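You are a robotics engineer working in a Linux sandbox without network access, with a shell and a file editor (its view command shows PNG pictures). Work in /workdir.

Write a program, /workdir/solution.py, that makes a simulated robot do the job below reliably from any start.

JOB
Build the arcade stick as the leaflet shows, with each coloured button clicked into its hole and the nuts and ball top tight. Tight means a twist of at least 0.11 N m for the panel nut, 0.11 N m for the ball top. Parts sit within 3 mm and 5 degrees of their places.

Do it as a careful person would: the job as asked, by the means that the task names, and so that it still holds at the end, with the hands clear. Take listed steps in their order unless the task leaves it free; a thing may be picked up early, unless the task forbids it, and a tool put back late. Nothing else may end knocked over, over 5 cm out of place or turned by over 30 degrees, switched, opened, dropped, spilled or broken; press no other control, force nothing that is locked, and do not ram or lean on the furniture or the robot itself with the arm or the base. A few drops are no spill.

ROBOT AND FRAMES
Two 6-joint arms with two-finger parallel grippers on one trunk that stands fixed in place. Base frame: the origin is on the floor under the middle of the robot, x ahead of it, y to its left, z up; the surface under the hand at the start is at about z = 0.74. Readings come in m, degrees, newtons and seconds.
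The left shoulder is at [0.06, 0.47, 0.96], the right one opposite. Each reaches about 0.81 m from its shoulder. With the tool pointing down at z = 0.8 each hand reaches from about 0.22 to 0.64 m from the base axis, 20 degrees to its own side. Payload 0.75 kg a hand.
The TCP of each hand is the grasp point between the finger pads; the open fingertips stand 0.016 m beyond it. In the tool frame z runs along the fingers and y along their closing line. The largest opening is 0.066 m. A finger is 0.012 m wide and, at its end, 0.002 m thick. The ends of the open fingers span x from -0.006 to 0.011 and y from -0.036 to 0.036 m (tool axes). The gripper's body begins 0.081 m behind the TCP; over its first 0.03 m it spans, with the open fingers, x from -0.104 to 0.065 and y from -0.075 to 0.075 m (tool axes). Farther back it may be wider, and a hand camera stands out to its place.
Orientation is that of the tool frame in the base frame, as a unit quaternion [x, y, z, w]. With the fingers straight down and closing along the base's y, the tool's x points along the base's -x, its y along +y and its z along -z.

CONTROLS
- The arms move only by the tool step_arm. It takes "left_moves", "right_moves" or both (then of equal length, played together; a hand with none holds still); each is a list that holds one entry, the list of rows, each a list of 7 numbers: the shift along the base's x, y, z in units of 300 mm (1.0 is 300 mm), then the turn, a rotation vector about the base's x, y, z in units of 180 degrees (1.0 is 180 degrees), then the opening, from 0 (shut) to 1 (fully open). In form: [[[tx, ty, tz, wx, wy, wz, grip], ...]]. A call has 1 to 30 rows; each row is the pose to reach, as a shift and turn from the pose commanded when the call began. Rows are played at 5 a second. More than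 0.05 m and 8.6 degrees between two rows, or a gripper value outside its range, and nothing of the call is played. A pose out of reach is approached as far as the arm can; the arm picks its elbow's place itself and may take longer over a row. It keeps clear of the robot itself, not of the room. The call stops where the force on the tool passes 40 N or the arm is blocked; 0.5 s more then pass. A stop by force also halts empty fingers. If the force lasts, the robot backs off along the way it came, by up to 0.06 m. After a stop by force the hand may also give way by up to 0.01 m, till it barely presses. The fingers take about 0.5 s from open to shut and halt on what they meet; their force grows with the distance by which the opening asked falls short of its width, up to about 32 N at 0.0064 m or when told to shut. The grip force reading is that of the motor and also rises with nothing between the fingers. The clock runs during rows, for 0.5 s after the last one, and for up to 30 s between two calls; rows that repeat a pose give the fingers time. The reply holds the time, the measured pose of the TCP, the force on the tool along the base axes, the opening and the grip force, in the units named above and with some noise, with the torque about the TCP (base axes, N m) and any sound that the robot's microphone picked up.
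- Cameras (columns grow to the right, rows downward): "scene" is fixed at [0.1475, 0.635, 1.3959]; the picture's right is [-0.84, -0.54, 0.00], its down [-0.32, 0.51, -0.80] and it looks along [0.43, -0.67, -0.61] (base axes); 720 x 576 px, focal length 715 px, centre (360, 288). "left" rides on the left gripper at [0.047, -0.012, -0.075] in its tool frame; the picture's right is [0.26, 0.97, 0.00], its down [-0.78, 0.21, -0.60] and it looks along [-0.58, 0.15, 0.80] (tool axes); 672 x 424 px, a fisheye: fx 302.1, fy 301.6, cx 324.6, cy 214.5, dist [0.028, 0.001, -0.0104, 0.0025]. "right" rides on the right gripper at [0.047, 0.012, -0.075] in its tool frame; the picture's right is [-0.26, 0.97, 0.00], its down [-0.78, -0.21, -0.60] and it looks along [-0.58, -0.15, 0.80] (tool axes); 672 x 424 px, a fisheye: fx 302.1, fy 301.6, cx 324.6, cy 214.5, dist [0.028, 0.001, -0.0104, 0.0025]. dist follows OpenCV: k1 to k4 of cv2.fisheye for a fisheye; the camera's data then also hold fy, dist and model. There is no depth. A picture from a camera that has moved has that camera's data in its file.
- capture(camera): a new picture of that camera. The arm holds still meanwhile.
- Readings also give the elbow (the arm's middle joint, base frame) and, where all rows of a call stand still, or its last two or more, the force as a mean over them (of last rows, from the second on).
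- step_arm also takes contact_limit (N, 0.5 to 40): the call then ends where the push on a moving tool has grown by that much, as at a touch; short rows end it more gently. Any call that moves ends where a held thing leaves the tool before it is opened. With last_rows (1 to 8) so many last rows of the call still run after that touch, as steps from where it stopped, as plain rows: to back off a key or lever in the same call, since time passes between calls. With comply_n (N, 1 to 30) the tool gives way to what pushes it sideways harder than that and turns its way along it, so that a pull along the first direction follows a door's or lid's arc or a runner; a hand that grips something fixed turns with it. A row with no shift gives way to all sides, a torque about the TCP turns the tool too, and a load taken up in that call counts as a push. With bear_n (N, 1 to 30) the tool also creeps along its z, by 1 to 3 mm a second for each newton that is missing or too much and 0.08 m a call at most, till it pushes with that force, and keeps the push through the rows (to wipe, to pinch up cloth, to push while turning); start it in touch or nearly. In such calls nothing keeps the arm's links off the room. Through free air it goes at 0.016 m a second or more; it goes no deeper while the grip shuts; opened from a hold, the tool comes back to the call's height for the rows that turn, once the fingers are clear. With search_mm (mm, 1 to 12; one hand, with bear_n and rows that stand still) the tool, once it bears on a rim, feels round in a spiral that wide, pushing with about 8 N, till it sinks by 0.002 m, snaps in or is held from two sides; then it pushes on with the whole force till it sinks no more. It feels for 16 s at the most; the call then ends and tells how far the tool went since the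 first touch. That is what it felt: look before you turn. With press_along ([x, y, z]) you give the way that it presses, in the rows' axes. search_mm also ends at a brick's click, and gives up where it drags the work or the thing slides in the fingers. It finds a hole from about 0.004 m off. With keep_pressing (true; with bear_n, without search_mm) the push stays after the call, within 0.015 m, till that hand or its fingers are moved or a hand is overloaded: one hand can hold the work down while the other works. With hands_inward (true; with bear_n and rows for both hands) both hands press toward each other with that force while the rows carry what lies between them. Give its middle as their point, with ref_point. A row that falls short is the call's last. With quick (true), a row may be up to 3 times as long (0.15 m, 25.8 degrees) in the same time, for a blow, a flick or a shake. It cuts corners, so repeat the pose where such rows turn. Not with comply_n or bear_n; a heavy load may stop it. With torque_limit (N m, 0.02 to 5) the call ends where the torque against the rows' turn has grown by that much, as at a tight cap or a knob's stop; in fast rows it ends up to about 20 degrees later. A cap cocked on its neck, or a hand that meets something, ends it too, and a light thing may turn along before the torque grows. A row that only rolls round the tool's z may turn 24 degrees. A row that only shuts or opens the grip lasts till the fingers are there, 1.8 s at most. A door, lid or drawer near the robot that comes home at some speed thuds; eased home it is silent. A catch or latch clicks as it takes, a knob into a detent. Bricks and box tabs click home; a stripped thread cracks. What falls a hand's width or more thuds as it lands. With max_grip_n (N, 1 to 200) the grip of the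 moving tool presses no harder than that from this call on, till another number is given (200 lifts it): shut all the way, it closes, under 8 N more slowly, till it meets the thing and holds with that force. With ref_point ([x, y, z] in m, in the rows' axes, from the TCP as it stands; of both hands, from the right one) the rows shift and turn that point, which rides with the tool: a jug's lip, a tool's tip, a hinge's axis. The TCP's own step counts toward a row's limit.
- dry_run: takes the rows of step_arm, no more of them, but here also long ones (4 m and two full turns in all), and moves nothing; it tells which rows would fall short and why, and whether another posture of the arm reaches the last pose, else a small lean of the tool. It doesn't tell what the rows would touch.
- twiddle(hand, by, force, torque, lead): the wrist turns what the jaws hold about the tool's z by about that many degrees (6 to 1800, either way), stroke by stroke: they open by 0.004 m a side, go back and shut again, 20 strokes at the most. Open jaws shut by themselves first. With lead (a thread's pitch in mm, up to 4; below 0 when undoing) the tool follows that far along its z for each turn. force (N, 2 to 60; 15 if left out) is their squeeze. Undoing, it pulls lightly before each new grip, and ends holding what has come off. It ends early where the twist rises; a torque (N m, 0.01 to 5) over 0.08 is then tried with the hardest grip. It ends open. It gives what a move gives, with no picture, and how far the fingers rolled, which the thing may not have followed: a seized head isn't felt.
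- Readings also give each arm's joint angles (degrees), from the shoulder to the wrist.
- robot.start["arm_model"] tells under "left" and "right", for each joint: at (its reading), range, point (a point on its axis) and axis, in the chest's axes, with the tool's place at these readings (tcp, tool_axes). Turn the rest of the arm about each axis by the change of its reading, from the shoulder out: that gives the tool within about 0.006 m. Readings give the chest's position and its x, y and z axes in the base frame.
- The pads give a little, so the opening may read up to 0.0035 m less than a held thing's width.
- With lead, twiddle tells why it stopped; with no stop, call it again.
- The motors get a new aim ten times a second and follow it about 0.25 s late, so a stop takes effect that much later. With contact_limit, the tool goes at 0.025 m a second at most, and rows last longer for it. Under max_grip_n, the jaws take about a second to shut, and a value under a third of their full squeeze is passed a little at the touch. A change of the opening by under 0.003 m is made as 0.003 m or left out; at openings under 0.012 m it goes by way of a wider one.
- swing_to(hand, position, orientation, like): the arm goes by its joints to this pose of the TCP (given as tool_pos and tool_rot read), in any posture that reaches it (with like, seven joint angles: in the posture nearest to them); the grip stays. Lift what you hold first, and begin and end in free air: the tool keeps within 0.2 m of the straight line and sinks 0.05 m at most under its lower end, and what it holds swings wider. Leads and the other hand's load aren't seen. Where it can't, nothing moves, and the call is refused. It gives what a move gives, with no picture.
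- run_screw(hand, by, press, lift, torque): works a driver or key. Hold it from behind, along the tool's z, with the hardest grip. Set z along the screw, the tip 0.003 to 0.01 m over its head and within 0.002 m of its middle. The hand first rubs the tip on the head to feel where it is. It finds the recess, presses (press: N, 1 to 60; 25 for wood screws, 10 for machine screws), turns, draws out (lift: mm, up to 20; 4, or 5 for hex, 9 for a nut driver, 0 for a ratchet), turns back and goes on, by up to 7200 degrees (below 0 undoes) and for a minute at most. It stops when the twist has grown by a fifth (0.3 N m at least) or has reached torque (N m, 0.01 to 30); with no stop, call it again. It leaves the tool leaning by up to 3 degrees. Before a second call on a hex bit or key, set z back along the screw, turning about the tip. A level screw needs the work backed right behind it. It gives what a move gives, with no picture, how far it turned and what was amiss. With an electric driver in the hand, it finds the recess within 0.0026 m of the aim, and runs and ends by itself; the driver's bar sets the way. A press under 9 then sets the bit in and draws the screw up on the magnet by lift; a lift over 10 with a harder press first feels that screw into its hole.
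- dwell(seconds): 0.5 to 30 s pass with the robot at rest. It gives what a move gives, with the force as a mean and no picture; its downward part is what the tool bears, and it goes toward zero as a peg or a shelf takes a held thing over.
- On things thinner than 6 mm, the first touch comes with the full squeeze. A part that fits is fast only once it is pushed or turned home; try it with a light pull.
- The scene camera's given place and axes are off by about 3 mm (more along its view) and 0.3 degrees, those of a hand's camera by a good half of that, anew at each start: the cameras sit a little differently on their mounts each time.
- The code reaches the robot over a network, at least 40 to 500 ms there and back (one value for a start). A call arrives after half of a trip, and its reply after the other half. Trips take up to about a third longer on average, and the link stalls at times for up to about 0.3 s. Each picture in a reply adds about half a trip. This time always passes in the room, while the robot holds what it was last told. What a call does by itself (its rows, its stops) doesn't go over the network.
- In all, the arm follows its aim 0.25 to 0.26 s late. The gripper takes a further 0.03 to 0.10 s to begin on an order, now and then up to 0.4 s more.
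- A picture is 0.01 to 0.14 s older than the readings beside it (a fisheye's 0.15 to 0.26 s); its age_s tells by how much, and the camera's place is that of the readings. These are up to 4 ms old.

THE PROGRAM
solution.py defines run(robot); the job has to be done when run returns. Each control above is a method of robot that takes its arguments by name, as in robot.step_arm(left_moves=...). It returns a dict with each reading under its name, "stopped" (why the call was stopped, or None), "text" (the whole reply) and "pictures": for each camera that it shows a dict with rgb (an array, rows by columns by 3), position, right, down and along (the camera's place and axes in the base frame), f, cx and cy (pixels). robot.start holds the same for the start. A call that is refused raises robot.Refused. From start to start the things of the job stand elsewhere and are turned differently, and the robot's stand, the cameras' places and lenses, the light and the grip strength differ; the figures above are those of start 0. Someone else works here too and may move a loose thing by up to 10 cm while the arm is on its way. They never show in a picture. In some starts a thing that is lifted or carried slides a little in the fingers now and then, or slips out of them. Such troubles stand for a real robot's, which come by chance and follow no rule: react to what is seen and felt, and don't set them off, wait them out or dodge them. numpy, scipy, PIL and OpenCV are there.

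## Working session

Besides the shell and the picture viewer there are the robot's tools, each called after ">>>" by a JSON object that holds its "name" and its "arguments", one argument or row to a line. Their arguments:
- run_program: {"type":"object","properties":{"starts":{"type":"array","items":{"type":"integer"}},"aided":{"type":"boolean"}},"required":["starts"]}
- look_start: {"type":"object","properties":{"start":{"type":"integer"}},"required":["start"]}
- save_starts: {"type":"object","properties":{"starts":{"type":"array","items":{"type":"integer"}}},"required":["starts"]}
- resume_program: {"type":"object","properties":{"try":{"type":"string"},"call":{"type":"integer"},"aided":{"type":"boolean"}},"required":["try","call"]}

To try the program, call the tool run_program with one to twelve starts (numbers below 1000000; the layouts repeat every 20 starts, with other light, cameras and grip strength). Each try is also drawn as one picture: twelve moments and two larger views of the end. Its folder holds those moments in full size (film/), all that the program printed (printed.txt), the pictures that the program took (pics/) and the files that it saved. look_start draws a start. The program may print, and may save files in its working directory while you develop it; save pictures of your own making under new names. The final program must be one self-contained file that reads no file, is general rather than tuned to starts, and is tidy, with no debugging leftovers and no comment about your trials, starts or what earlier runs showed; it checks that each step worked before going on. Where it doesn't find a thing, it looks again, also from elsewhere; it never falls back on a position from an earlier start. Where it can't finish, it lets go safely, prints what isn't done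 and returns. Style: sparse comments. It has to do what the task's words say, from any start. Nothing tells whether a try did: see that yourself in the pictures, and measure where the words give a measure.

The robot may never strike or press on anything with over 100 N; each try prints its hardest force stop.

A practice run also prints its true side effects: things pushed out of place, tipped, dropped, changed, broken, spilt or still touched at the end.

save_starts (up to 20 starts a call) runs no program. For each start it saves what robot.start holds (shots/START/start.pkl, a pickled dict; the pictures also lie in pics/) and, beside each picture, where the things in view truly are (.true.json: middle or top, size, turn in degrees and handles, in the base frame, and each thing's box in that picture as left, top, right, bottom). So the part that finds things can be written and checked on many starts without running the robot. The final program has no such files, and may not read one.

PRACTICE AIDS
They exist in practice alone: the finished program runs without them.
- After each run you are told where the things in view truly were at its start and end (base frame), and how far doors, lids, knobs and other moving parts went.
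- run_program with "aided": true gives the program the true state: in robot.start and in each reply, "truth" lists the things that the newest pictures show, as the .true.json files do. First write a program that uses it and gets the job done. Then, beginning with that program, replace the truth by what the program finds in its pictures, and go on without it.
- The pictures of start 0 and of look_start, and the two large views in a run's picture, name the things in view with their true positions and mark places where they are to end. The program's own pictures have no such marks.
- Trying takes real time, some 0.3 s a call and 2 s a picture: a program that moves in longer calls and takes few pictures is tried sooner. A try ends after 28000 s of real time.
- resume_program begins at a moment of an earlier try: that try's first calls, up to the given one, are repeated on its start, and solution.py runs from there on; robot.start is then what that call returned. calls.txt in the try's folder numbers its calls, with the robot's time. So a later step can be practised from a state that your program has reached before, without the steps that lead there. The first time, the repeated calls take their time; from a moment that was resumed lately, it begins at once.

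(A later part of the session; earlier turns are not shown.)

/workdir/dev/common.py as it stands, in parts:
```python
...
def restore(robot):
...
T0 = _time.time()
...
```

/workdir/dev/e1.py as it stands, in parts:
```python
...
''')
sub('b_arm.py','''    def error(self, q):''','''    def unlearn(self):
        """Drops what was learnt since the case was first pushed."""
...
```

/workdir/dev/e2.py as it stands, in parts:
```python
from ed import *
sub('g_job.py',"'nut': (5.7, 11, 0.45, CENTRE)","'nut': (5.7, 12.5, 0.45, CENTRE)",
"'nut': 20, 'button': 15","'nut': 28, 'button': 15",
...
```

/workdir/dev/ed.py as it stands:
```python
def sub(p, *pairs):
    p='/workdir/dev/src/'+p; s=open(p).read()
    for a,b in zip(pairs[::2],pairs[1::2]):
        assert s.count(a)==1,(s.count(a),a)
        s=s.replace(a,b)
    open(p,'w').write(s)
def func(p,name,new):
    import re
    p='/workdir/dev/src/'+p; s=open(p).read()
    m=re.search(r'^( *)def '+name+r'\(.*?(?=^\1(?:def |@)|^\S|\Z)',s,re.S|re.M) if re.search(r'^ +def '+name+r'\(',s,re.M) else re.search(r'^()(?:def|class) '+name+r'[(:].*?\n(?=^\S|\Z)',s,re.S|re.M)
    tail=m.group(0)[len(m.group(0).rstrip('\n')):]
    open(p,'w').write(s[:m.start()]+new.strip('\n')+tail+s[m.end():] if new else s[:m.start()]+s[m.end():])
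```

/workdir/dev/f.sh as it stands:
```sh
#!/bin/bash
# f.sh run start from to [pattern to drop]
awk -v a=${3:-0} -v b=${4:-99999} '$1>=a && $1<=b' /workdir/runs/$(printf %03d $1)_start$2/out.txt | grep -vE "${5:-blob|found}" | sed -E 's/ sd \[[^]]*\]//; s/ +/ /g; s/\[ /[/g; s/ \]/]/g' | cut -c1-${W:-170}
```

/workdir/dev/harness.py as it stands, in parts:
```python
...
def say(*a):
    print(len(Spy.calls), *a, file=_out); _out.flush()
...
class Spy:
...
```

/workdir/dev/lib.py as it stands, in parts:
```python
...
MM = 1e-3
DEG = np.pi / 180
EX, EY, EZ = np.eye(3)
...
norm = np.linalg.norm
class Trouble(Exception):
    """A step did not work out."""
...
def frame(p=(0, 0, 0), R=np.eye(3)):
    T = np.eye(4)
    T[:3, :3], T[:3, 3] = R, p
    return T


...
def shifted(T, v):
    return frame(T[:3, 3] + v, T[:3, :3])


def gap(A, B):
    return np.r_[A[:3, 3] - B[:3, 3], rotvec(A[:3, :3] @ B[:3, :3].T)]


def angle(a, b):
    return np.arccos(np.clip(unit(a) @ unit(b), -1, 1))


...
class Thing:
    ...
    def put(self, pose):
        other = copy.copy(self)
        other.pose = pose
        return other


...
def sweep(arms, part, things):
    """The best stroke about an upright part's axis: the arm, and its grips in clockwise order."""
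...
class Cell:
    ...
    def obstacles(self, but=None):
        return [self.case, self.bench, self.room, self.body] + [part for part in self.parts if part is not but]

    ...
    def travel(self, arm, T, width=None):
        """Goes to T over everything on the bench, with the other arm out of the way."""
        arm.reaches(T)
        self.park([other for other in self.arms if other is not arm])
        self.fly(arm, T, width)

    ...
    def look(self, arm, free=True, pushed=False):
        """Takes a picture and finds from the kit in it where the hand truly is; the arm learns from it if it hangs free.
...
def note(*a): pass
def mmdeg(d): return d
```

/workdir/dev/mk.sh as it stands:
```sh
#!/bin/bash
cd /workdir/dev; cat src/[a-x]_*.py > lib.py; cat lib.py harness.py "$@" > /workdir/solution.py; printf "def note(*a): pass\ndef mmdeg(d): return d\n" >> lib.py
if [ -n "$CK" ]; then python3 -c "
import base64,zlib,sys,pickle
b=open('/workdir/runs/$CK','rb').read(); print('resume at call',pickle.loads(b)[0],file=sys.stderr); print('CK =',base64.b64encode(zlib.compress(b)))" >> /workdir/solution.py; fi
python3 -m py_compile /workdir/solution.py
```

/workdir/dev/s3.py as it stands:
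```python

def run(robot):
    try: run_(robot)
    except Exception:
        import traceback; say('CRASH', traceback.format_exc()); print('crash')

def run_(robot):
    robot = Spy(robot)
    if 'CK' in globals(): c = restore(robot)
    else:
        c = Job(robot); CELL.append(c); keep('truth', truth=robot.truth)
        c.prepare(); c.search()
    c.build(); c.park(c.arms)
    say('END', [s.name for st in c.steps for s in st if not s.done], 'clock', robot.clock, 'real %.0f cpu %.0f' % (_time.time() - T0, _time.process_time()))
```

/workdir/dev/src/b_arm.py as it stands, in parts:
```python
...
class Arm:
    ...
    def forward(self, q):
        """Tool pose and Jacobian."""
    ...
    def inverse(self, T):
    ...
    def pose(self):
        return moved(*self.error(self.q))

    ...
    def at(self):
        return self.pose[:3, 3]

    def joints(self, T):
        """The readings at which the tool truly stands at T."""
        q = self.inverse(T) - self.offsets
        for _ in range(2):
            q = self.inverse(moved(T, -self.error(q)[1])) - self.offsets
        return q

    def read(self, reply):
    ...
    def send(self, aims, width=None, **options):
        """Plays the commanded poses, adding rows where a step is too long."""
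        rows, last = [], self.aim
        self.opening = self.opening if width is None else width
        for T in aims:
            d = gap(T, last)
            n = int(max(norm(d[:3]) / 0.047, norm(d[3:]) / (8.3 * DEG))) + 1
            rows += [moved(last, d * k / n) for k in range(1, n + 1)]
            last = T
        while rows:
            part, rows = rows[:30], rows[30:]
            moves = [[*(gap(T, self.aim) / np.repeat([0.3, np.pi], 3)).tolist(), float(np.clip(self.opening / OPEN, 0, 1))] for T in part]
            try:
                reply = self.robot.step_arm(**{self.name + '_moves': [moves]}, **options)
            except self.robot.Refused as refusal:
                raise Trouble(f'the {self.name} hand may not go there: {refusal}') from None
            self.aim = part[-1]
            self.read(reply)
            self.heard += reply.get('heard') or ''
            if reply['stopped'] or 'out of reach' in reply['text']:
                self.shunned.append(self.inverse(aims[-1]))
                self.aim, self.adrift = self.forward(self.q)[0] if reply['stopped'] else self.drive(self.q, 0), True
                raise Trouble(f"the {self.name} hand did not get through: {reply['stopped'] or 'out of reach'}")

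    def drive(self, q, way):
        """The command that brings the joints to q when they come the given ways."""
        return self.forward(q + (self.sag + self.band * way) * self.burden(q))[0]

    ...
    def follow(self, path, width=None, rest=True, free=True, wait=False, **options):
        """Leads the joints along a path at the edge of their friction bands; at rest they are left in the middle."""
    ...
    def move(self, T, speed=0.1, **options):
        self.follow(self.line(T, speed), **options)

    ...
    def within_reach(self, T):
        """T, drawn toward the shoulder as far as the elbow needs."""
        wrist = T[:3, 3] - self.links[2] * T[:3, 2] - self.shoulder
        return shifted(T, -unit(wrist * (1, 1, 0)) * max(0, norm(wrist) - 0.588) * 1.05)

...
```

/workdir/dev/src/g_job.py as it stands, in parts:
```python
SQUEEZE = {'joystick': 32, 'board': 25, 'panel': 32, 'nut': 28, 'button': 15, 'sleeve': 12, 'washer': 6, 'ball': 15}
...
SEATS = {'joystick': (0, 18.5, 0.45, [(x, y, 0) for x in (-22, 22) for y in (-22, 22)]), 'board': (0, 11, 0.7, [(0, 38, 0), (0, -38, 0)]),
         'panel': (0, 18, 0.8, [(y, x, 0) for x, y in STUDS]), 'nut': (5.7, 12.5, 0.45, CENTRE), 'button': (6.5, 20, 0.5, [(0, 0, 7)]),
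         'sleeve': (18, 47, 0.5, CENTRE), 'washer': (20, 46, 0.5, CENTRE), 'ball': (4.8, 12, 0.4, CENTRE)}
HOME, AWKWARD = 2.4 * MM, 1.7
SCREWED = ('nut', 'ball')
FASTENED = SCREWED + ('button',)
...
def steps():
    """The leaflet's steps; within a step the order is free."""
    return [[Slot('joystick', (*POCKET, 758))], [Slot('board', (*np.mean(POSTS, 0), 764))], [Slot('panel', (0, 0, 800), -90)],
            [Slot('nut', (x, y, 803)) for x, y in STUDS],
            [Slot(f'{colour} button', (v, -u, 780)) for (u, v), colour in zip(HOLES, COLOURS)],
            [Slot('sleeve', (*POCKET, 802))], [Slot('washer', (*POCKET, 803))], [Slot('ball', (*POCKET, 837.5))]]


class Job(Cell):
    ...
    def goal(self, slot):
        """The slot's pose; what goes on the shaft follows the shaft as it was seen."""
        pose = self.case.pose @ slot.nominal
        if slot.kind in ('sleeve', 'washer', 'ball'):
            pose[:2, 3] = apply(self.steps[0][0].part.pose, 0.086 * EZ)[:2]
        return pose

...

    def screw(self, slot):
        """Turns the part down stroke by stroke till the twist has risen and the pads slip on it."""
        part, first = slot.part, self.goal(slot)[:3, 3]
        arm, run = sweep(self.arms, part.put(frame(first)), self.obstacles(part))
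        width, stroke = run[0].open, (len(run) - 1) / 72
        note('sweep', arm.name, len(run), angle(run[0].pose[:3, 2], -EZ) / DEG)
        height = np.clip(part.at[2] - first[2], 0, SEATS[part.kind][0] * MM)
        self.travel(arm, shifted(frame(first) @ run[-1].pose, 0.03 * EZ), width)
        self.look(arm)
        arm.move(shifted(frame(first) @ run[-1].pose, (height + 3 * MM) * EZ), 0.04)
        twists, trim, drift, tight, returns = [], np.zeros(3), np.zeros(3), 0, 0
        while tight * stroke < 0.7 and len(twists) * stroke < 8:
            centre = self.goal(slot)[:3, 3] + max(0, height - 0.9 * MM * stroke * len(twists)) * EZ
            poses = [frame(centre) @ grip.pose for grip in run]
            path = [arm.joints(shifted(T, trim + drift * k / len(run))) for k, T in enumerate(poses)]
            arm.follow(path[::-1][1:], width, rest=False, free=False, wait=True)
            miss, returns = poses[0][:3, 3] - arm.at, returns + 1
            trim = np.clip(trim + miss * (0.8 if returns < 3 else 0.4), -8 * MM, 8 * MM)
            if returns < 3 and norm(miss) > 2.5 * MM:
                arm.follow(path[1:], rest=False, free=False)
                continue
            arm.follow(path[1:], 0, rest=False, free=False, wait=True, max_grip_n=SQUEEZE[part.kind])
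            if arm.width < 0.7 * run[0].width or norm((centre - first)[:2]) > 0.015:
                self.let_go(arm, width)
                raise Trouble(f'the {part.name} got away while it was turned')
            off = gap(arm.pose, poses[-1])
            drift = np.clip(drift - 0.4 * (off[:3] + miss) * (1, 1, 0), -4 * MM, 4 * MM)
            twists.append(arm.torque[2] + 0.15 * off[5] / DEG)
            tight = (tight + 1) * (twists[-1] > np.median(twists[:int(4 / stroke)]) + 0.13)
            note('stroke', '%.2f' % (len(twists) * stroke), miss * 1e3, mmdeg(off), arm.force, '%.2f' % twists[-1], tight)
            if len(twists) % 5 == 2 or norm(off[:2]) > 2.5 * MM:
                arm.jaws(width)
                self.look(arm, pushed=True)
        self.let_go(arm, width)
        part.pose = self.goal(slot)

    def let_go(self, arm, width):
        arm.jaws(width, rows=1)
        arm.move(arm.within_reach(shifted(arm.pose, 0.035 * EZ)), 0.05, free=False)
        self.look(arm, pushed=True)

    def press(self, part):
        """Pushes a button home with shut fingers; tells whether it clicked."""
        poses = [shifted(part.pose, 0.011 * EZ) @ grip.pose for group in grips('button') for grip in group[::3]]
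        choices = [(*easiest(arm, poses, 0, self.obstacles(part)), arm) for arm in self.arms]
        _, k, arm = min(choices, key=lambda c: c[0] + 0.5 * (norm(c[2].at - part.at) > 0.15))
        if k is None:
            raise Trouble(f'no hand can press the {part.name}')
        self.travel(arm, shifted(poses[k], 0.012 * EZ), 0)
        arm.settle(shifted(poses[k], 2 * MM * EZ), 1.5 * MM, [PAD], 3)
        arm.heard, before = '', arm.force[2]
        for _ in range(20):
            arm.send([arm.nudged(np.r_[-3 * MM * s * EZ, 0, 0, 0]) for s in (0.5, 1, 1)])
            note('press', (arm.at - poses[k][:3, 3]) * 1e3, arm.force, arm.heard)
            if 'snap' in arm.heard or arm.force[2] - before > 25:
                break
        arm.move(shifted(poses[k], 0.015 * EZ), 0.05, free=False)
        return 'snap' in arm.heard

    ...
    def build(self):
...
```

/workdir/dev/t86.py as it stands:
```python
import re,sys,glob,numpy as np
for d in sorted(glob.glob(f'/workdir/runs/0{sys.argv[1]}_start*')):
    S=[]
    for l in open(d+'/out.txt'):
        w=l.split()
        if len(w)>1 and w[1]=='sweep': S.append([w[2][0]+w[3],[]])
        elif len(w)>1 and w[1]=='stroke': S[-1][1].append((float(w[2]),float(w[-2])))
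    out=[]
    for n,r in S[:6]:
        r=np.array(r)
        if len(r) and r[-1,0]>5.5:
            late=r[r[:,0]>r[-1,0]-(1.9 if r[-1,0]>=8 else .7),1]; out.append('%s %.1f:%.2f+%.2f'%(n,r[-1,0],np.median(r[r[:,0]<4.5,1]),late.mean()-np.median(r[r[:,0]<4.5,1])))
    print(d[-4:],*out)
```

>>> {"name": "run_program", "arguments": {
  "starts": [100,102,105,108,110,114,116,118],
  "aided": true
}}

```text
start 100: the program ran to its end; ended at 5146 s after 2072 calls; force stops 0; side effects: none; picture: runs/040_start100/film.png
truly, at the start (base frame, m): encoder board middle [0.45, 0.08, 0.766], turned -90.0 degrees; joystick unit middle [0.371, -0.024, 0.789], turned 121.0 degrees; top panel middle [0.565, 0.228, 0.765], turned 0.0 degrees; shaft sleeve middle [0.662, -0.243, 0.768], turned -132.0 degrees; dust washer middle [0.433, -0.175, 0.761], turned -90.0 degrees; panel nut middle [0.444, -0.274, 0.756], turned 51.0 degrees; panel nut middle [0.499, -0.39, 0.746], turned -75.0 degrees; panel nut middle [0.505, -0.195, 0.756], turned 139.0 degrees; panel nut middle [0.494, -0.296, 0.756], turned 81.0 degrees; blue arcade button middle [0.663, -0.3, 0.765], turned -90.0 degrees; red arcade button middle [0.559, -0.246, 0.765], turned -90.0 degrees; yellow arcade button middle [0.427, -0.321, 0.765], turned 91.0 degrees; white arcade button middle [0.559, -0.191, 0.765], turned -56.0 degrees; white arcade button middle [0.452, -0.394, 0.755], turned -95.0 degrees; yellow arcade button middle [0.611, -0.192, 0.765], turned -90.0 degrees; blue arcade button middle [0.672, -0.377, 0.755], turned -144.0 degrees
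truly, at the end (base frame, m): top panel middle [0.551, 0.021, 0.801], turned -91.0 degrees; shaft sleeve middle [0.555, 0.091, 0.82], turned -132.0 degrees; dust washer middle [0.555, 0.091, 0.804], turned -10.0 degrees; panel nut middle [0.489, 0.126, 0.809], turned 161.0 degrees; panel nut middle [0.617, 0.124, 0.809], turned 36.0 degrees; panel nut middle [0.486, -0.082, 0.809], turned 163.0 degrees; panel nut middle [0.614, -0.084, 0.809], turned 32.0 degrees; blue arcade button middle [0.571, 0.035, 0.795], turned -81.0 degrees; red arcade button middle [0.538, -0.071, 0.795], turned -71.0 degrees; yellow arcade button middle [0.545, 0.001, 0.795], turned 34.0 degrees; white arcade button middle [0.576, -0.071, 0.795], turned -25.0 degrees; white arcade button middle [0.533, 0.036, 0.795], turned -156.0 degrees; yellow arcade button middle [0.582, -0.035, 0.795], turned -100.0 degrees; blue arcade button middle [0.544, -0.035, 0.795], turned -115.0 degrees; red arcade button middle [0.583, 0.001, 0.795], turned 71.0 degrees; ball top middle [0.555, 0.091, 0.855], turned -164.0 degrees
the board cannot be set down the way it is held
the fingers missed the board
the ball does not go into its place
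the ball does not go into its place

start 102: the program ran to its end; ended at 3718 s after 1472 calls; force stops 0; side effects: none; picture: runs/040_start102/film.png
truly, at the start (base frame, m): encoder board middle [0.35, 0.08, 0.766], turned -90.0 degrees; joystick unit middle [0.306, -0.05, 0.794], turned 67.0 degrees; top panel middle [0.465, 0.228, 0.765], turned 0.0 degrees; shaft sleeve middle [0.504, -0.152, 0.768], turned -178.0 degrees; dust washer middle [0.333, -0.175, 0.761], turned -90.0 degrees; panel nut middle [0.385, -0.175, 0.756], turned 0.0 degrees; panel nut middle [0.397, -0.241, 0.756], turned -33.0 degrees; panel nut middle [0.439, -0.336, 0.756], turned -9.0 degrees; panel nut middle [0.394, -0.303, 0.756], turned -156.0 degrees; blue arcade button middle [0.554, -0.368, 0.755], turned -128.0 degrees; red arcade button middle [0.497, -0.358, 0.755], turned -70.0 degrees; yellow arcade button middle [0.511, -0.246, 0.765], turned -90.0 degrees; white arcade button middle [0.563, -0.246, 0.765], turned -90.0 degrees; white arcade button middle [0.459, -0.192, 0.765], turned -90.0 degrees; yellow arcade button middle [0.511, -0.192, 0.765], turned -90.0 degrees; red arcade button middle [0.419, -0.391, 0.755], turned -149.0 degrees
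truly, at the end (base frame, m): top panel middle [0.491, -0.012, 0.801], turned -91.0 degrees; shaft sleeve middle [0.495, 0.057, 0.82], turned 157.0 degrees; dust washer middle [0.495, 0.057, 0.804], turned -9.0 degrees; panel nut middle [0.426, -0.115, 0.809], turned 21.0 degrees; panel nut middle [0.554, -0.117, 0.809], turned -78.0 degrees; panel nut middle [0.557, 0.091, 0.809], turned 45.0 degrees; panel nut middle [0.429, 0.092, 0.809], turned 168.0 degrees; blue arcade button middle [0.484, -0.068, 0.795], turned -93.0 degrees; red arcade button middle [0.523, -0.032, 0.795], turned -97.0 degrees; yellow arcade button middle [0.485, -0.032, 0.795], turned -70.0 degrees; white arcade button middle [0.473, 0.003, 0.795], turned -90.0 degrees; white arcade button middle [0.516, -0.104, 0.795], turned -91.0 degrees; yellow arcade button middle [0.522, -0.068, 0.795], turned -86.0 degrees; blue arcade button middle [0.511, 0.002, 0.795], turned -46.0 degrees; red arcade button middle [0.478, -0.103, 0.795], turned -130.0 degrees; ball top middle [0.495, 0.057, 0.855], turned 68.0 degrees

start 105: the program ran to its end; ended at 4182 s after 1628 calls; force stops 0; side effects: none; picture: runs/040_start105/film.png
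truly, at the start (base frame, m): encoder board middle [0.4, 0.08, 0.766], turned -90.0 degrees; joystick unit middle [0.311, -0.039, 0.788], turned 76.0 degrees; top panel middle [0.515, 0.228, 0.765], turned 0.0 degrees; shaft sleeve middle [0.402, -0.122, 0.768], turned -81.0 degrees; dust washer middle [0.383, -0.175, 0.761], turned -90.0 degrees; panel nut middle [0.438, -0.17, 0.756], turned 120.0 degrees; panel nut middle [0.454, -0.267, 0.756], turned 134.0 degrees; panel nut middle [0.386, -0.395, 0.746], turned 21.0 degrees; panel nut middle [0.492, -0.338, 0.756], turned -26.0 degrees; blue arcade button middle [0.398, -0.303, 0.765], turned 5.0 degrees; red arcade button middle [0.509, -0.246, 0.765], turned -90.0 degrees; yellow arcade button middle [0.561, -0.246, 0.765], turned -90.0 degrees; white arcade button middle [0.555, -0.367, 0.755], turned -123.0 degrees; white arcade button middle [0.509, -0.192, 0.765], turned -90.0 degrees; yellow arcade button middle [0.561, -0.192, 0.765], turned -90.0 degrees; blue arcade button middle [0.613, -0.192, 0.765], turned -90.0 degrees
truly, at the end (base frame, m): top panel middle [0.518, 0.009, 0.801], turned -90.0 degrees; shaft sleeve middle [0.52, 0.079, 0.82], turned -93.0 degrees; dust washer middle [0.52, 0.079, 0.804], turned 1.0 degrees; panel nut middle [0.454, -0.095, 0.809], turned 135.0 degrees; panel nut middle [0.582, -0.094, 0.809], turned -138.0 degrees; panel nut middle [0.582, 0.114, 0.809], turned 105.0 degrees; panel nut middle [0.454, 0.113, 0.809], turned 2.0 degrees; blue arcade button middle [0.513, -0.047, 0.795], turned 86.0 degrees; red arcade button middle [0.55, -0.011, 0.795], turned -9.0 degrees; yellow arcade button middle [0.512, -0.011, 0.795], turned -45.0 degrees; white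 arcade button middle [0.5, 0.023, 0.795], turned -34.0 degrees; white arcade button middle [0.545, -0.083, 0.795], turned -88.0 degrees; yellow arcade button middle [0.551, -0.047, 0.795], turned -44.0 degrees; blue arcade button middle [0.538, 0.023, 0.795], turned -45.0 degrees; red arcade button middle [0.507, -0.083, 0.795], turned 160.0 degrees; ball top middle [0.52, 0.08, 0.855], turned -21.0 degrees
the left hand did not get through: stopped in row 9 (left hand): the held thing left the tool; the commanded pose is now the measured one

start 108: the program ran to its end; ended at 3960 s after 1611 calls; force stops 0; side effects: none; picture: runs/040_start108/film.png
truly, at the start (base frame, m): encoder board middle [0.45, 0.08, 0.766], turned -90.0 degrees; joystick unit middle [0.37, -0.032, 0.789], turned -67.0 degrees; top panel middle [0.565, 0.228, 0.765], turned 0.0 degrees; shaft sleeve middle [0.482, -0.245, 0.768], turned 88.0 degrees; dust washer middle [0.433, -0.175, 0.761], turned -90.0 degrees; panel nut middle [0.434, -0.331, 0.756], turned -49.0 degrees; panel nut middle [0.517, -0.269, 0.756], turned 16.0 degrees; panel nut middle [0.554, -0.348, 0.751], turned -154.0 degrees; panel nut middle [0.484, -0.122, 0.756], turned 42.0 degrees; blue arcade button middle [0.663, -0.3, 0.765], turned -90.0 degrees; red arcade button middle [0.621, -0.36, 0.755], turned -101.0 degrees; yellow arcade button middle [0.611, -0.246, 0.765], turned -90.0 degrees; white arcade button middle [0.663, -0.246, 0.765], turned -90.0 degrees; white arcade button middle [0.427, -0.229, 0.765], turned -22.0 degrees; yellow arcade button middle [0.611, -0.192, 0.765], turned -90.0 degrees; blue arcade button middle [0.452, -0.394, 0.755], turned -67.0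 degrees
truly, at the end (base frame, m): top panel middle [0.549, 0.023, 0.801], turned -94.0 degrees; shaft sleeve middle [0.556, 0.092, 0.82], turned 48.0 degrees; dust washer middle [0.557, 0.092, 0.804], turned -13.0 degrees; panel nut middle [0.493, 0.131, 0.809], turned 74.0 degrees; panel nut middle [0.606, -0.086, 0.809], turned 79.0 degrees; panel nut middle [0.621, 0.121, 0.809], turned 38.0 degrees; panel nut middle [0.478, -0.077, 0.809], turned 54.0 degrees; blue arcade button middle [0.539, -0.033, 0.795], turned -70.0 degrees; red arcade button middle [0.53, -0.068, 0.795], turned -81.0 degrees; yellow arcade button middle [0.541, 0.003, 0.795], turned -94.0 degrees; white arcade button middle [0.568, -0.071, 0.795], turned -70.0 degrees; white arcade button middle [0.532, 0.038, 0.795], turned -77.0 degrees; yellow arcade button middle [0.576, -0.036, 0.795], turned -60.0 degrees; blue arcade button middle [0.57, 0.035, 0.795], turned 29.0 degrees; red arcade button middle [0.579, 0.0, 0.795], turned -102.0 degrees; ball top middle [0.556, 0.092, 0.855], turned -61.0 degrees

start 110: the program ran to its end; ended at 3936 s after 1260 calls; force stops 0; side effects: none; picture: runs/040_start110/film.png
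truly, at the start (base frame, m): encoder board middle [0.3, 0.08, 0.766], turned -90.0 degrees; joystick unit middle [0.305, -0.076, 0.794], turned 6.0 degrees; top panel middle [0.415, 0.228, 0.765], turned 0.0 degrees; shaft sleeve middle [0.403, -0.154, 0.768], turned 120.0 degrees; dust washer middle [0.283, -0.175, 0.761], turned -90.0 degrees; panel nut middle [0.331, -0.158, 0.756], turned 9.0 degrees; panel nut middle [0.347, -0.209, 0.756], turned -90.0 degrees; panel nut middle [0.311, -0.331, 0.756], turned 171.0 degrees; panel nut middle [0.282, -0.394, 0.746], turned 13.0 degrees; blue arcade button middle [0.369, -0.367, 0.755], turned 136.0 degrees; red arcade button middle [0.409, -0.246, 0.765], turned -90.0 degrees; yellow arcade button middle [0.433, -0.389, 0.755], turned 26.0 degrees; white arcade button middle [0.353, -0.261, 0.765], turned 118.0 degrees; white arcade button middle [0.409, -0.192, 0.765], turned -90.0 degrees; yellow arcade button middle [0.461, -0.192, 0.765], turned -90.0 degrees; red arcade button middle [0.51, -0.362, 0.755], turned -169.0 degrees
truly, at the end (base frame, m): joystick unit middle [0.446, 0.067, 0.801], turned 87.0 degrees; top panel middle [0.441, -0.003, 0.801], turned -93.0 degrees; shaft sleeve middle [0.405, -0.154, 0.768], turned 120.0 degrees; dust washer middle [0.285, -0.175, 0.761], turned -90.0 degrees; panel nut middle [0.372, -0.103, 0.809], turned 14.0 degrees; panel nut middle [0.5, -0.109, 0.809], turned -60.0 degrees; panel nut middle [0.382, 0.105, 0.809], turned 100.0 degrees; panel nut middle [0.51, 0.099, 0.809], turned 76.0 degrees; blue arcade button middle [0.369, -0.367, 0.755], turned 136.0 degrees; red arcade button middle [0.411, -0.246, 0.765], turned -90.0 degrees; yellow arcade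 button middle [0.433, -0.389, 0.755], turned 26.0 degrees; white arcade button middle [0.355, -0.261, 0.765], turned 118.0 degrees; white arcade button middle [0.411, -0.192, 0.765], turned -90.0 degrees; yellow arcade button middle [0.463, -0.192, 0.765], turned -90.0 degrees; blue arcade button middle [0.515, -0.192, 0.765], turned -90.0 degrees; red arcade button middle [0.51, -0.362, 0.755], turned -169.0 degrees
the left hand did not get through: stopped in row 10 (left hand): the held thing left the tool; the commanded pose is now the measured one
the left hand did not get through: stopped in row 30 (left hand): the held thing left the tool; the commanded pose is now the measured one
the left hand did not get through: stopped in row 7 (left hand): the held thing left the tool; the commanded pose is now the measured one
the left hand did not get through: stopped in row 6 (left hand): the held thing left the tool; the commanded pose is now the measured one
the left hand did not get through: stopped in row 6 (left hand): the held thing left the tool; the commanded pose is now the measured one
the left hand did not get through: stopped in row 30 (left hand): the held thing left the tool; the commanded pose is now the measured one
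the left hand did not get through: stopped in row 30 (left hand): the held thing left the tool; the commanded pose is now the measured one
the left hand did not get through: stopped in row 30 (left hand): the held thing left the tool; the commanded pose is now the measured one

start 114: the program ran to its end; ended at 4112 s after 1621 calls; force stops 0; side effects: none; picture: runs/040_start114/film.png
truly, at the start (base frame, m): encoder board middle [0.35, 0.08, 0.766], turned -90.0 degrees; joystick unit middle [0.299, -0.022, 0.794], turned -79.0 degrees; top panel middle [0.465, 0.228, 0.765], turned 0.0 degrees; shaft sleeve middle [0.413, -0.171, 0.768], turned -123.0 degrees; dust washer middle [0.333, -0.175, 0.761], turned -90.0 degrees; panel nut middle [0.486, -0.393, 0.746], turned -69.0 degrees; panel nut middle [0.397, -0.209, 0.756], turned -90.0 degrees; panel nut middle [0.395, -0.299, 0.756], turned -49.0 degrees; panel nut middle [0.415, -0.38, 0.746], turned 126.0 degrees; blue arcade button middle [0.615, -0.365, 0.755], turned -128.0 degrees; red arcade button middle [0.459, -0.246, 0.765], turned -90.0 degrees; yellow arcade button middle [0.511, -0.246, 0.765], turned -90.0 degrees; white arcade button middle [0.563, -0.246, 0.765], turned -90.0 degrees; white arcade button middle [0.459, -0.192, 0.765], turned -90.0 degrees; yellow arcade button middle [0.341, -0.377, 0.755], turned -156.0 degrees; blue arcade button middle [0.355, -0.233, 0.765], turned -178.0 degrees
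truly, at the end (base frame, m): top panel middle [0.498, -0.013, 0.801], turned -91.0 degrees; shaft sleeve middle [0.501, 0.058, 0.82], turned -58.0 degrees; dust washer middle [0.501, 0.058, 0.804], turned -5.0 degrees; panel nut middle [0.564, 0.09, 0.809], turned 16.0 degrees; panel nut middle [0.431, -0.115, 0.809], turned -73.0 degrees; panel nut middle [0.559, -0.118, 0.809], turned -101.0 degrees; panel nut middle [0.436, 0.093, 0.809], turned 99.0 degrees; blue arcade button middle [0.49, -0.069, 0.795], turned -46.0 degrees; red arcade button middle [0.529, -0.034, 0.795], turned -116.0 degrees; yellow arcade button middle [0.528, -0.07, 0.795], turned -83.0 degrees; white arcade button middle [0.522, -0.106, 0.795], turned -111.0 degrees; white arcade button middle [0.48, 0.001, 0.795], turned 0.0 degrees; yellow arcade button middle [0.491, -0.033, 0.795], turned -18.0 degrees; red arcade button middle [0.484, -0.105, 0.795], turned -76.0 degrees; ball top middle [0.501, 0.058, 0.855], turned -47.0 degrees
the right hand does not reach that far

start 116: the program ran to its end; ended at 4818 s after 1895 calls; force stops 0; side effects: none; picture: runs/040_start116/film.png
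truly, at the start (base frame, m): encoder board middle [0.4, 0.08, 0.766], turned -90.0 degrees; joystick unit middle [0.422, -0.027, 0.794], turned 1.0 degrees; top panel middle [0.515, 0.228, 0.765], turned 0.0 degrees; shaft sleeve middle [0.419, -0.12, 0.768], turned 23.0 degrees; dust washer middle [0.383, -0.175, 0.761], turned -90.0 degrees; panel nut middle [0.49, -0.16, 0.756], turned 140.0 degrees; panel nut middle [0.425, -0.378, 0.746], turned 113.0 degrees; panel nut middle [0.599, -0.379, 0.746], turned 161.0 degrees; panel nut middle [0.384, -0.364, 0.746], turned 101.0 degrees; blue arcade button middle [0.528, -0.353, 0.756], turned 171.0 degrees; red arcade button middle [0.509, -0.246, 0.765], turned -90.0 degrees; yellow arcade button middle [0.561, -0.246, 0.765], turned -90.0 degrees; white arcade button middle [0.613, -0.246, 0.765], turned -90.0 degrees; white arcade button middle [0.47, -0.369, 0.755], turned 174.0 degrees; yellow arcade button middle [0.561, -0.192, 0.765], turned -90.0 degrees; blue arcade button middle [0.613, -0.192, 0.765], turned -90.0 degrees
truly, at the end (base frame, m): top panel middle [0.518, 0.012, 0.801], turned -88.0 degrees; shaft sleeve middle [0.518, 0.082, 0.82], turned 52.0 degrees; dust washer middle [0.518, 0.082, 0.804], turned -159.0 degrees; panel nut middle [0.456, -0.094, 0.809], turned 90.0 degrees; panel nut middle [0.451, 0.114, 0.809], turned 93.0 degrees; panel nut middle [0.584, -0.09, 0.809], turned -124.0 degrees; panel nut middle [0.579, 0.118, 0.809], turned 168.0 degrees; blue arcade button middle [0.514, -0.045, 0.795], turned -118.0 degrees; red arcade button middle [0.551, -0.008, 0.795], turned 0.0 degrees; yellow arcade button middle [0.513, -0.009, 0.795], turned -27.0 degrees; white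 arcade button middle [0.547, -0.08, 0.795], turned -89.0 degrees; white arcade button middle [0.5, 0.025, 0.795], turned -80.0 degrees; yellow arcade button middle [0.552, -0.044, 0.795], turned -33.0 degrees; blue arcade button middle [0.538, 0.026, 0.795], turned -44.0 degrees; red arcade button middle [0.509, -0.081, 0.795], turned -68.0 degrees; ball top middle [0.517, 0.083, 0.855], turned 106.0 degrees

start 118: the program ran to its end; ended at 4273 s after 1657 calls; force stops 0; side effects: none; picture: runs/040_start118/film.png
truly, at the start (base frame, m): encoder board middle [0.35, 0.08, 0.766], turned -90.0 degrees; joystick unit middle [0.35, -0.032, 0.794], turned -90.0 degrees; top panel middle [0.465, 0.228, 0.765], turned 0.0 degrees; shaft sleeve middle [0.359, -0.102, 0.768], turned -56.0 degrees; dust washer middle [0.333, -0.175, 0.761], turned -90.0 degrees; panel nut middle [0.397, -0.156, 0.756], turned -90.0 degrees; panel nut middle [0.487, -0.384, 0.746], turned 16.0 degrees; panel nut middle [0.434, -0.375, 0.746], turned -8.0 degrees; panel nut middle [0.382, -0.258, 0.756], turned -177.0 degrees; blue arcade button middle [0.563, -0.3, 0.765], turned -90.0 degrees; red arcade button middle [0.426, -0.201, 0.765], turned 88.0 degrees; yellow arcade button middle [0.511, -0.246, 0.765], turned -90.0 degrees; white arcade button middle [0.513, -0.192, 0.767], turned 81.0 degrees; white arcade button middle [0.569, -0.393, 0.755], turned -36.0 degrees; yellow arcade button middle [0.393, -0.303, 0.765], turned 99.0 degrees; blue arcade button middle [0.563, -0.192, 0.765], turned -90.0 degrees
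truly, at the end (base frame, m): top panel middle [0.493, -0.011, 0.801], turned -90.0 degrees; shaft sleeve middle [0.495, 0.059, 0.82], turned -34.0 degrees; dust washer middle [0.495, 0.059, 0.804], turned -169.0 degrees; panel nut middle [0.429, -0.114, 0.809], turned -73.0 degrees; panel nut middle [0.557, 0.093, 0.809], turned 92.0 degrees; panel nut middle [0.429, 0.094, 0.809], turned -49.0 degrees; panel nut middle [0.557, -0.115, 0.809], turned -87.0 degrees; blue arcade button middle [0.487, -0.067, 0.795], turned -25.0 degrees; red arcade button middle [0.525, -0.031, 0.795], turned 158.0 degrees; yellow arcade button middle [0.525, -0.067, 0.795], turned -61.0 degrees; white arcade button middle [0.475, 0.003, 0.795], turned 48.0 degrees; white arcade button middle [0.519, -0.103, 0.795], turned -7.0 degrees; yellow arcade button middle [0.487, -0.031, 0.795], turned -160.0 degrees; blue arcade button middle [0.513, 0.003, 0.795], turned -34.0 degrees; red arcade button middle [0.481, -0.103, 0.795], turned 143.0 degrees; ball top middle [0.495, 0.059, 0.855], turned 40.0 degrees
the left hand did not get through: stopped in row 6 (left hand): the held thing left the tool; the commanded pose is now the measured one
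```

```bash
cd /workdir/dev; grep -E "SLOT|TROUBLE|END|STOP|CRASH|PLAN|STAGE|found" /workdir/runs/040_start110/out.txt | awk '$1>600' | cut -c1-150 | sed -E 's/ +/ /g' | head -70; grep -h END /workdir/runs/040*/out.txt; grep -hi "crack" /workdir/runs/040*/out.txt | head
```

```text
605 SLOT nut [ 64. -104.] clock 1681.0 real 1249 cpu 207 mem 488
605 PLAN nut [-102.2 -199.3 756.8] t0 s0.70 right cost 0.19 lean 5
730 SLOT nut [-64. 104.] clock 2094.4 real 1579 cpu 215 mem 488
730 PLAN nut [-137.8 -321.6 755.6] t0 s0.57 right cost 0.88 lean 25
828 TROUBLE the left hand did not get through: stopped in row 10 (left hand): the held thing left the tool; the commanded pose is now the measured one
833 SLOT nut [-64. 104.] clock 2467.7 real 1819 cpu 221 mem 488
867 TROUBLE the left hand did not get through: stopped in row 30 (left hand): the held thing left the tool; the commanded pose is now the measured one
872 SLOT nut [-64. 104.] clock 2606.1 real 1898 cpu 226 mem 488
911 TROUBLE the left hand did not get through: stopped in row 7 (left hand): the held thing left the tool; the commanded pose is now the measured one
916 SLOT nut [-64. 104.] clock 2764.8 real 1986 cpu 230 mem 488
951 TROUBLE the left hand did not get through: stopped in row 6 (left hand): the held thing left the tool; the commanded pose is now the measured one
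956 SLOT nut [ 64. 104.] clock 2903.7 real 2078 cpu 234 mem 488
956 PLAN nut [-168.2 -384.1 747.8] t0 s0.51 right cost 2.60 lean 50
956 STAGE nut [-168.2 -384.1 747.8] t0 s0.51 right lean 0 -> nut [-145. -20. 753.6] t0 s0.51
976 PLAN nut [-144.3 -20.2 753.7] t0 s0.51 left cost 0.38 lean 10
1095 SLOT nut [-64. 104.] clock 3341.5 real 2449 cpu 247 mem 488
1120 TROUBLE the left hand did not get through: stopped in row 6 (left hand): the held thing left the tool; the commanded pose is now the measured one
1125 SLOT nut [-64. 104.] clock 3440.5 real 2508 cpu 251 mem 488
1181 TROUBLE the left hand did not get through: stopped in row 30 (left hand): the held thing left the tool; the commanded pose is now the measured on
1186 SLOT nut [-64. 104.] clock 3678.6 real 2695 cpu 255 mem 488
1210 TROUBLE the left hand did not get through: stopped in row 30 (left hand): the held thing left the tool; the commanded pose is now the measured on
1215 SLOT nut [-64. 104.] clock 3776.3 real 2757 cpu 259 mem 488
1255 TROUBLE the left hand did not get through: stopped in row 30 (left hand): the held thing left the tool; the commanded pose is now the measured on
1260 END ['nut', 'blue button', 'red button', 'yellow button', 'white button', 'white button', 'yellow button', 'blue button', 'red button', 'sleeve',
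2072 END [] clock 5146.4 real 3579 cpu 141
1472 END [] clock 3718.3 real 2780 cpu 104
1628 END [] clock 4181.7 real 3190 cpu 242
1611 END [] clock 3960.4 real 3241 cpu 150
1260 END ['nut', 'blue button', 'red button', 'yellow button', 'white button', 'white button', 'yellow button', 'blue button', 'red button', 'sleeve', 'washer', 'ball'] clock 3935.3 real 2872 cpu 264
1621 END [] clock 4112.3 real 3111 cpu 216
1895 END [] clock 4818.2 real 3406 cpu 158
1657 END [] clock 4272.7 real 3273 cpu 190
```

```bash
cd /workdir/dev; python3 t86.py 40; for s in 100 102 105 108 110 114 116 118; do echo -n "$s: "; grep -c slid /workdir/runs/040_start$s/out.txt; done
```

```text
t100 r37 6.5:0.03+0.28 r13 8.0:0.00+0.09 l37 6.5:0.03+0.23 l18 7.6:0.07+0.22 l23 6.7:0.08+0.53
t102 r37 8.0:0.10+0.15 r29 8.2:-0.03+0.14 l37 6.5:0.01+0.30 l23 8.2:0.10+0.13 l28 6.4:0.15+0.43
t105 r37 6.5:0.13+0.20 r23 6.7:0.06+0.26 l37 6.0:0.10+0.21 l37 8.0:0.22+0.11 l20 6.6:0.06+0.36 l25 6.7:0.06+0.34
t108 r37 6.5:-0.02+0.31 r15 8.2:-0.02+0.13 l37 7.0:0.03+0.25 l17 7.6:0.07+0.18 l23 6.7:0.10+0.23
t110 r37 7.0:0.11+0.23 r37 6.5:0.10+0.20 l37 6.0:0.04+0.20
t114 r37 6.5:0.11+0.45 r25 6.7:0.06+0.35 l37 7.5:0.04+0.18 l25 6.7:0.02+0.28 l27 6.5:0.11+0.74
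t116 r37 7.0:0.10+0.23 r20 6.9:0.07+0.32 l37 8.0:0.04+0.10 l23 8.2:0.06+0.18 l29 6.6:0.06+0.48
t118 r37 6.5:0.03+0.32 r27 6.5:0.10+0.19 l37 6.0:0.10+0.14 l37 8.0:0.30+-0.07 l25 6.7:0.04+0.36 l27 6.5:0.05+0.52
100: 13
102: 10
105: 10
108: 11
110: 11
114: 11
116: 13
118: 12
```

```bash
cd /workdir/dev; W=150 ./f.sh 40 110 795 870 "blob|found|refit|settle|>>" | head -70
```

```text
796 stroke 3.00 [0.45 0.14 0.15] [-0.28 0.34 -0.74 -0.1 -0.01 0.25] [1.14 -1.97 0.01] 0.06 0
800 stroke 3.50 [-0.18 0.06 0.2] [-0.57 -0.17 -0.81 0.03 0.12 0.28] [0.09 -1.67 -1.33] 0.08 0
802 look left [-66.3 98.17 827.23] innov [-0.63 0.06 0.05 -0.01 -0.02 -0.03] n 248 sh 0.66 
806 stroke 4.00 [-0.78 0.4 -0.67] [-0.89 -0.3 -0.43 -0.03 0.17 -0.12] [-0.26 -1.29 0.62] 0.03 0
810 stroke 4.50 [-0.1 -0.68 0.2] [-0.97 -0.23 -1.27 -0.02 0.29 -0.03] [-0.29 -1.45 0.16] 0.05 0
814 stroke 5.00 [-0.91 0.69 1.04] [-0.55 -0.11 -1.93 -0.15 0.18 0.2] [0.59 -2.54 0.18] 0.09 0
818 stroke 5.50 [-0.01 0.19 -0.31] [-0.18 0.08 -0.57 -0.04 0.46 -0.03] [-2.15 0.74 0.03] 0.04 0
822 stroke 6.00 [0.2 0.28 0.45] [-0.84 -0.63 -1.12 -0.17 0.27 1.31] [-0.83 -1.8 0.16] 0.45 1
824 look left [-66.3 100.29 824.17] innov [-0.61 -0.02 0. 0.03 0.13 0.23] n 260 sh 0.62 
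828 TROUBLE the left hand did not get through: stopped in row 10 (left hand): the held thing left the tool; the commanded pose is now the measured one
833 scene [1.82 -0.03 0. -0. 0. -0.38] 0.531586766284331
833 slid [1.82 -0.03 0. 0. 0. -0.38] [-2.05 -4.02 0. 0. 0. -1.59]
833 SLOT nut [-64. 104.] clock 2467.7 real 1819 cpu 221 mem 488
833 truth [('joystick ', [0.451, 0.056, 0.801], 89.0, 0), ('top panel', [0.448, -0.014, 0.801], -91.0, 0), ('panel nut', [0.381, -0.116, 0.809], 15.0,
837 look left [-84.4 107.47 869.99] innov [1.72 -0.15 -1.15 0.33 -0.15 -0.29] n 342 sh 0.66 
840 look left [-70.18 108.45 870.53] innov [0.41 0.71 0.09 0.08 0.09 -0.31] n 124 sh 0.67 
844 look left [-55.82 123.67 869.87] innov [0.36 0.21 -0.74 -0.16 -0.24 -0.39] n 444 sh 0.68 
844 sits [-0.45 0.78 0.89 0.64 -0.04 -0.02]
844 sweep left 37 0.0
847 look left [-65.15 99.21 854.24] innov [-0.09 -0.04 -0.16 0.03 0.24 0.05] n 289 sh 0.64 
852 stroke 0.50 [-0.17 -0.91 1.22] [-5.73 -4.37 -1.23 0.06 0.41 0.63] [1.33 -5.43 -1.06] 0.31 0
854 look left [-66.45 98.72 825.12] innov [-0.06 -0.29 -0.05 0.04 0.07 0.12] n 257 sh 0.64 
858 stroke 1.00 [-0.15 1.71 -0.74] [-5.63 -4.08 0.26 -0.11 0.12 0.39] [0.37 -5.93 -0.09] 0.24 0
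860 look left [-60.93 103.18 825.33] innov [-0.38 -0.24 0.09 0.04 -0.04 -0.02] n 272 sh 0.63 
864 stroke 1.50 [-0.91 -0.79 0.32] [-1.04 0.32 -0.68 -0.1 0.21 0.59] [1.66 -5.12 -2.78] 0.24 0
867 TROUBLE the left hand did not get through: stopped in row 30 (left hand): the held thing left the tool; the commanded pose is now the measured one
```

```bash
cd /workdir/dev; for s in 105 118; do n=$(grep TROUBLE /workdir/runs/040_start$s/out.txt | head -1 | cut -d' ' -f1); W=150 ./f.sh 40 $s $((n-22)) $((n+1)) "blob|found|refit|settle|>>"; echo; done
```

```text
726 stroke 4.00 [0.63 -0.52 -0.14] [-0.18 0.39 -0.53 0.17 -0.08 0.15] [1.59 -1.69 0.02] 0.09 0
730 stroke 4.50 [0.04 0.56 0.29] [-0.37 0.25 -1.28 0.3 -0.04 0.25] [2.31 -2.12 -0.24] 0.12 0
734 stroke 5.00 [-0.11 0.22 0.01] [-0.79 -0.13 -0.74 0.22 -0.05 0.46] [1.31 -1.37 0.26] 0.12 0
738 stroke 5.50 [-0.03 0.45 -0.43] [-0.4 0.05 -0.26 0.18 -0.21 0.44] [0.72 -0.97 0.1] 0.16 0
742 stroke 6.00 [-0.14 -0.11 -0.14] [-0.48 -0.43 -0.83 0.37 -0.01 1.37] [2.14 -2.25 -0.06] 0.45 1
744 look left [-94.49 118.03 824.73] innov [-0.26 -0.02 -0.05 0.05 -0.02 0.05] n 291 sh 0.67 
748 TROUBLE the left hand did not get through: stopped in row 9 (left hand): the held thing left the tool; the commanded pose is now the measured one

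626 stroke 4.00 [-0.44 -0.41 0.17] [-0.03 0.46 -1.25 0.17 0.16 0.25] [2.69 -2.71 -0.23] 0.12 0
630 stroke 4.50 [-0.44 0.84 -0.16] [0.39 0.74 -1.69 0.22 0.09 0.37] [4.03 -4.22 -1.37] 0.10 0
634 stroke 5.00 [-0.04 -0.53 0.8] [-0.38 0.14 -2.24 0.15 0.15 0.58] [3.83 -3.58 -0.01] 0.16 0
638 stroke 5.50 [-0.53 1.06 -0.1] [0.11 0.43 -1.68 0.17 0.16 0.45] [3.97 -4.03 0.01] 0.13 0
642 stroke 6.00 [-0.01 -0.06 -0.22] [-1.07 -1.04 -1.42 0.15 0.17 1.16] [2.4 -3.61 0.02] 0.34 1
644 look left [-68.67 98.47 824.92] innov [-0.54 0.13 0.3 -0.1 0.05 0.02] n 282 sh 0.66 
648 TROUBLE the left hand did not get through: stopped in row 6 (left hand): the held thing left the tool; the commanded pose is now the measured one
```

```bash
cd /workdir/dev; cat > e4.py <<'EOF'
from ed import *
sub('b_arm.py','''                self.shunned.append(self.inverse(aims[-1]))
                self.aim, self.adrift = self.forward(self.q)[0] if reply['stopped'] else self.drive(self.q, 0), True
''','''                self.aim, self.adrift = self.forward(self.q)[0] if reply['stopped'] else self.drive(self.q, 0), True
                if reply['stopped'] and 'torque_limit' in options:
                    return
                self.shunned.append(self.inverse(aims[-1]))
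''')
func('g_job.py','screw','''
    def screw(self, slot):
        """Turns the part down stroke by stroke till the twist stops the hand twice running, or the pads slip on it."""
        part, first = slot.part, self.goal(slot)[:3, 3]
        arm, run = sweep(self.arms, part.put(frame(first)), self.obstacles(part))
        width, last = run[0].open, len(run) - 1
        note('sweep', arm.name, len(run), angle(run[0].pose[:3, 2], -EZ) / DEG)
        height = np.clip(part.at[2] - first[2], 0, SEATS[part.kind][0] * MM)
        self.travel(arm, shifted(frame(first) @ run[-1].pose, 0.03 * EZ), width)
        self.look(arm)
        arm.move(shifted(frame(first) @ run[-1].pose, (height + 3 * MM) * EZ), 0.04)
        trim, drift, reached, turned, stalls = np.zeros(3), np.zeros(3), last, 0, 0
        for count in range(12 + 700 // last):
            centre = self.goal(slot)[:3, 3] + max(0, height - 0.9 * MM * turned) * EZ
            poses = [frame(centre) @ grip.pose for grip in run]
            path = [arm.joints(shifted(T, trim + drift * k / last)) for k, T in enumerate(poses)]
            arm.follow(path[reached::-1], width, rest=False, free=False, wait=True)
            miss = poses[0][:3, 3] - arm.at
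            trim = np.clip(trim + miss * (0.8 if count < 2 else 0.4) * (reached == last), -8 * MM, 8 * MM)
            if count < 2 and norm(miss) > 2.5 * MM:
                arm.follow(path[1:], rest=False, free=False)
                continue
            arm.follow(path[1:], 0, rest=False, free=False, wait=True, max_grip_n=SQUEEZE[part.kind], torque_limit=TWIST)
            stalls = (stalls + 1) * bool(arm.reply['stopped'])
            if not stalls and arm.width < 0.7 * run[0].width or norm((centre - first)[:2]) > 0.015:
                self.let_go(arm, width)
                raise Trouble(f'the {part.name} got away while it was turned')
            reached = int(np.argmin([norm(gap(T, arm.pose)[3:]) for T in poses]))
            off, turned = gap(arm.pose, poses[reached]), turned + reached / 72
            drift = np.clip(drift - 0.4 * (off[:3] + miss) * (1, 1, 0) * (not stalls), -4 * MM, 4 * MM)
            note('stroke', '%.2f' % turned, miss * 1e3, mmdeg(off), arm.force, '%.2f' % (arm.torque[2] + 0.15 * off[5] / DEG), stalls)
            if stalls > 1 or turned > 8:
                break
            if stalls or count % 5 == 2 or norm(off[:2]) > 2.5 * MM:
                arm.follow([arm.q], width, free=False)
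                self.look(arm, pushed=True)
        self.let_go(arm, width)
        part.pose = self.goal(slot)

    def let_go(self, arm, width):
        arm.follow([arm.q], width, free=False)
        arm.move(arm.within_reach(shifted(arm.pose, 0.035 * EZ)), 0.05, free=False)
        self.look(arm, pushed=True)
''')
s=open('src/g_job.py').read(); a=s.index('    def let_go'); b=s.index('    def let_go',a+10); c=s.index('    def press'); open('src/g_job.py','w').write(s[:b]+s[c:])
sub('g_job.py',"HOME, AWKWARD = 2.4 * MM, 1.7\n","HOME, AWKWARD, TWIST = 2.4 * MM, 1.7, 0.15\n")
EOF
python3 e4.py; grep -n "def let_go" src/g_job.py; grep SLOT /workdir/runs/040_start102/out.txt | head -8 | cut -c1-80; cat > s4.py <<'EOF'

def run_(robot):
    robot = Spy(robot); c = restore(robot)
    c.steps = c.steps[:4]
    c.build()
    say('END', 'clock', robot.clock, 'real %.0f cpu %.0f' % (_time.time() - T0, _time.process_time()))
EOF
```

```text
379:    def let_go(self, arm, width):
125 SLOT joystick [ 2. 70.] clock 284.0 real 199 cpu 33 mem 394
172 SLOT board [-48. -30.] clock 382.8 real 247 cpu 35 mem 394
203 SLOT panel [0. 0.] clock 442.9 real 281 cpu 38 mem 394
263 SLOT nut [ -64. -104.] clock 568.0 real 356 cpu 41 mem 394
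384 SLOT nut [  64. -104.] clock 984.8 real 707 cpu 49 mem 394
570 SLOT nut [-64. 104.] clock 1482.3 real 1186 cpu 57 mem 394
688 SLOT nut [ 64. 104.] clock 1880.9 real 1499 cpu 64 mem 394
834 SLOT blue button [20. 14.] clock 2385.1 real 1854 cpu 74 mem 394
```

```bash
cd /workdir/dev; sed -i 's/c.steps = c.steps\[:4\]/c.steps = c.steps[:3] + [c.steps[3][:2]]/' s4.py; CK=040_start102/ck_263.pkl ./mk.sh common.py s4.py
```

```text
resume at call 263
```

>>> {"name": "resume_program", "arguments": {
  "try": "040_start102",
  "call": 263,
  "aided": true
}}

```text
start 102: the program crashed; ended at 568 s after 0 calls; force stops 0; side effects: none; picture: runs/041_start102/film.png
truly, at the start (base frame, m): encoder board middle [0.35, 0.08, 0.766], turned -90.0 degrees; joystick unit middle [0.306, -0.05, 0.794], turned 67.0 degrees; top panel middle [0.465, 0.228, 0.765], turned 0.0 degrees; shaft sleeve middle [0.504, -0.152, 0.768], turned -178.0 degrees; dust washer middle [0.333, -0.175, 0.761], turned -90.0 degrees; panel nut middle [0.385, -0.175, 0.756], turned 0.0 degrees; panel nut middle [0.397, -0.241, 0.756], turned -33.0 degrees; panel nut middle [0.439, -0.336, 0.756], turned -9.0 degrees; panel nut middle [0.394, -0.303, 0.756], turned -156.0 degrees; blue arcade button middle [0.554, -0.368, 0.755], turned -128.0 degrees; red arcade button middle [0.497, -0.358, 0.755], turned -70.0 degrees; yellow arcade button middle [0.511, -0.246, 0.765], turned -90.0 degrees; white arcade button middle [0.563, -0.246, 0.765], turned -90.0 degrees; white arcade button middle [0.459, -0.192, 0.765], turned -90.0 degrees; yellow arcade button middle [0.511, -0.192, 0.765], turned -90.0 degrees; red arcade button middle [0.419, -0.391, 0.755],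 turned -149.0 degrees
truly, at the end (base frame, m): joystick unit middle [0.502, 0.06, 0.801], turned 89.0 degrees; top panel middle [0.499, -0.009, 0.801], turned -90.0 degrees; shaft sleeve middle [0.504, -0.152, 0.768], turned -178.0 degrees; dust washer middle [0.333, -0.175, 0.761], turned -90.0 degrees; panel nut middle [0.385, -0.175, 0.756], turned 0.0 degrees; panel nut middle [0.397, -0.241, 0.756], turned -33.0 degrees; panel nut middle [0.439, -0.336, 0.756], turned -9.0 degrees; panel nut middle [0.394, -0.303, 0.756], turned -156.0 degrees; blue arcade button middle [0.554, -0.368, 0.755], turned -128.0 degrees; red arcade button middle [0.497, -0.358, 0.755], turned -70.0 degrees; yellow arcade button middle [0.511, -0.246, 0.765], turned -90.0 degrees; white arcade button middle [0.563, -0.246, 0.765], turned -90.0 degrees; white arcade button middle [0.459, -0.192, 0.765], turned -90.0 degrees; yellow arcade button middle [0.511, -0.192, 0.765], turned -90.0 degrees; blue arcade button middle [0.563, -0.192, 0.765], turned -90.0 degrees; red arcade button middle [0.419, -0.391, 0.755], turned -149.0 degrees
Traceback (most recent call last):
  File "solution.py", line 2061, in run
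    job.prepare()
    ~~~~~~~~~~~^^
  File "solution.py", line 1443, in prepare
    pose = locate(scene_view(self.robot.start['pictures']['scene']), kit, centres)
                             ~~~~~~~~~~~~~~~~~~~~~~~~~~~~^^^^^^^^^
KeyError: 'scene'
```

```bash
cd /workdir/dev; cat >> common.py <<'EOF'

def run(robot):
    try: run_(robot)
    except Stop: say('STOPPED'); print('stopped')
    except Exception:
        import traceback; say('CRASH', traceback.format_exc()); print('crash')
EOF
python3 - <<'EOF'
s=open('s3.py').read(); open('s3.py','w').write('\n'+s[s.index('def run_('):])
EOF
CK=040_start102/ck_263.pkl ./mk.sh common.py s4.py
```

```text
resume at call 263
```

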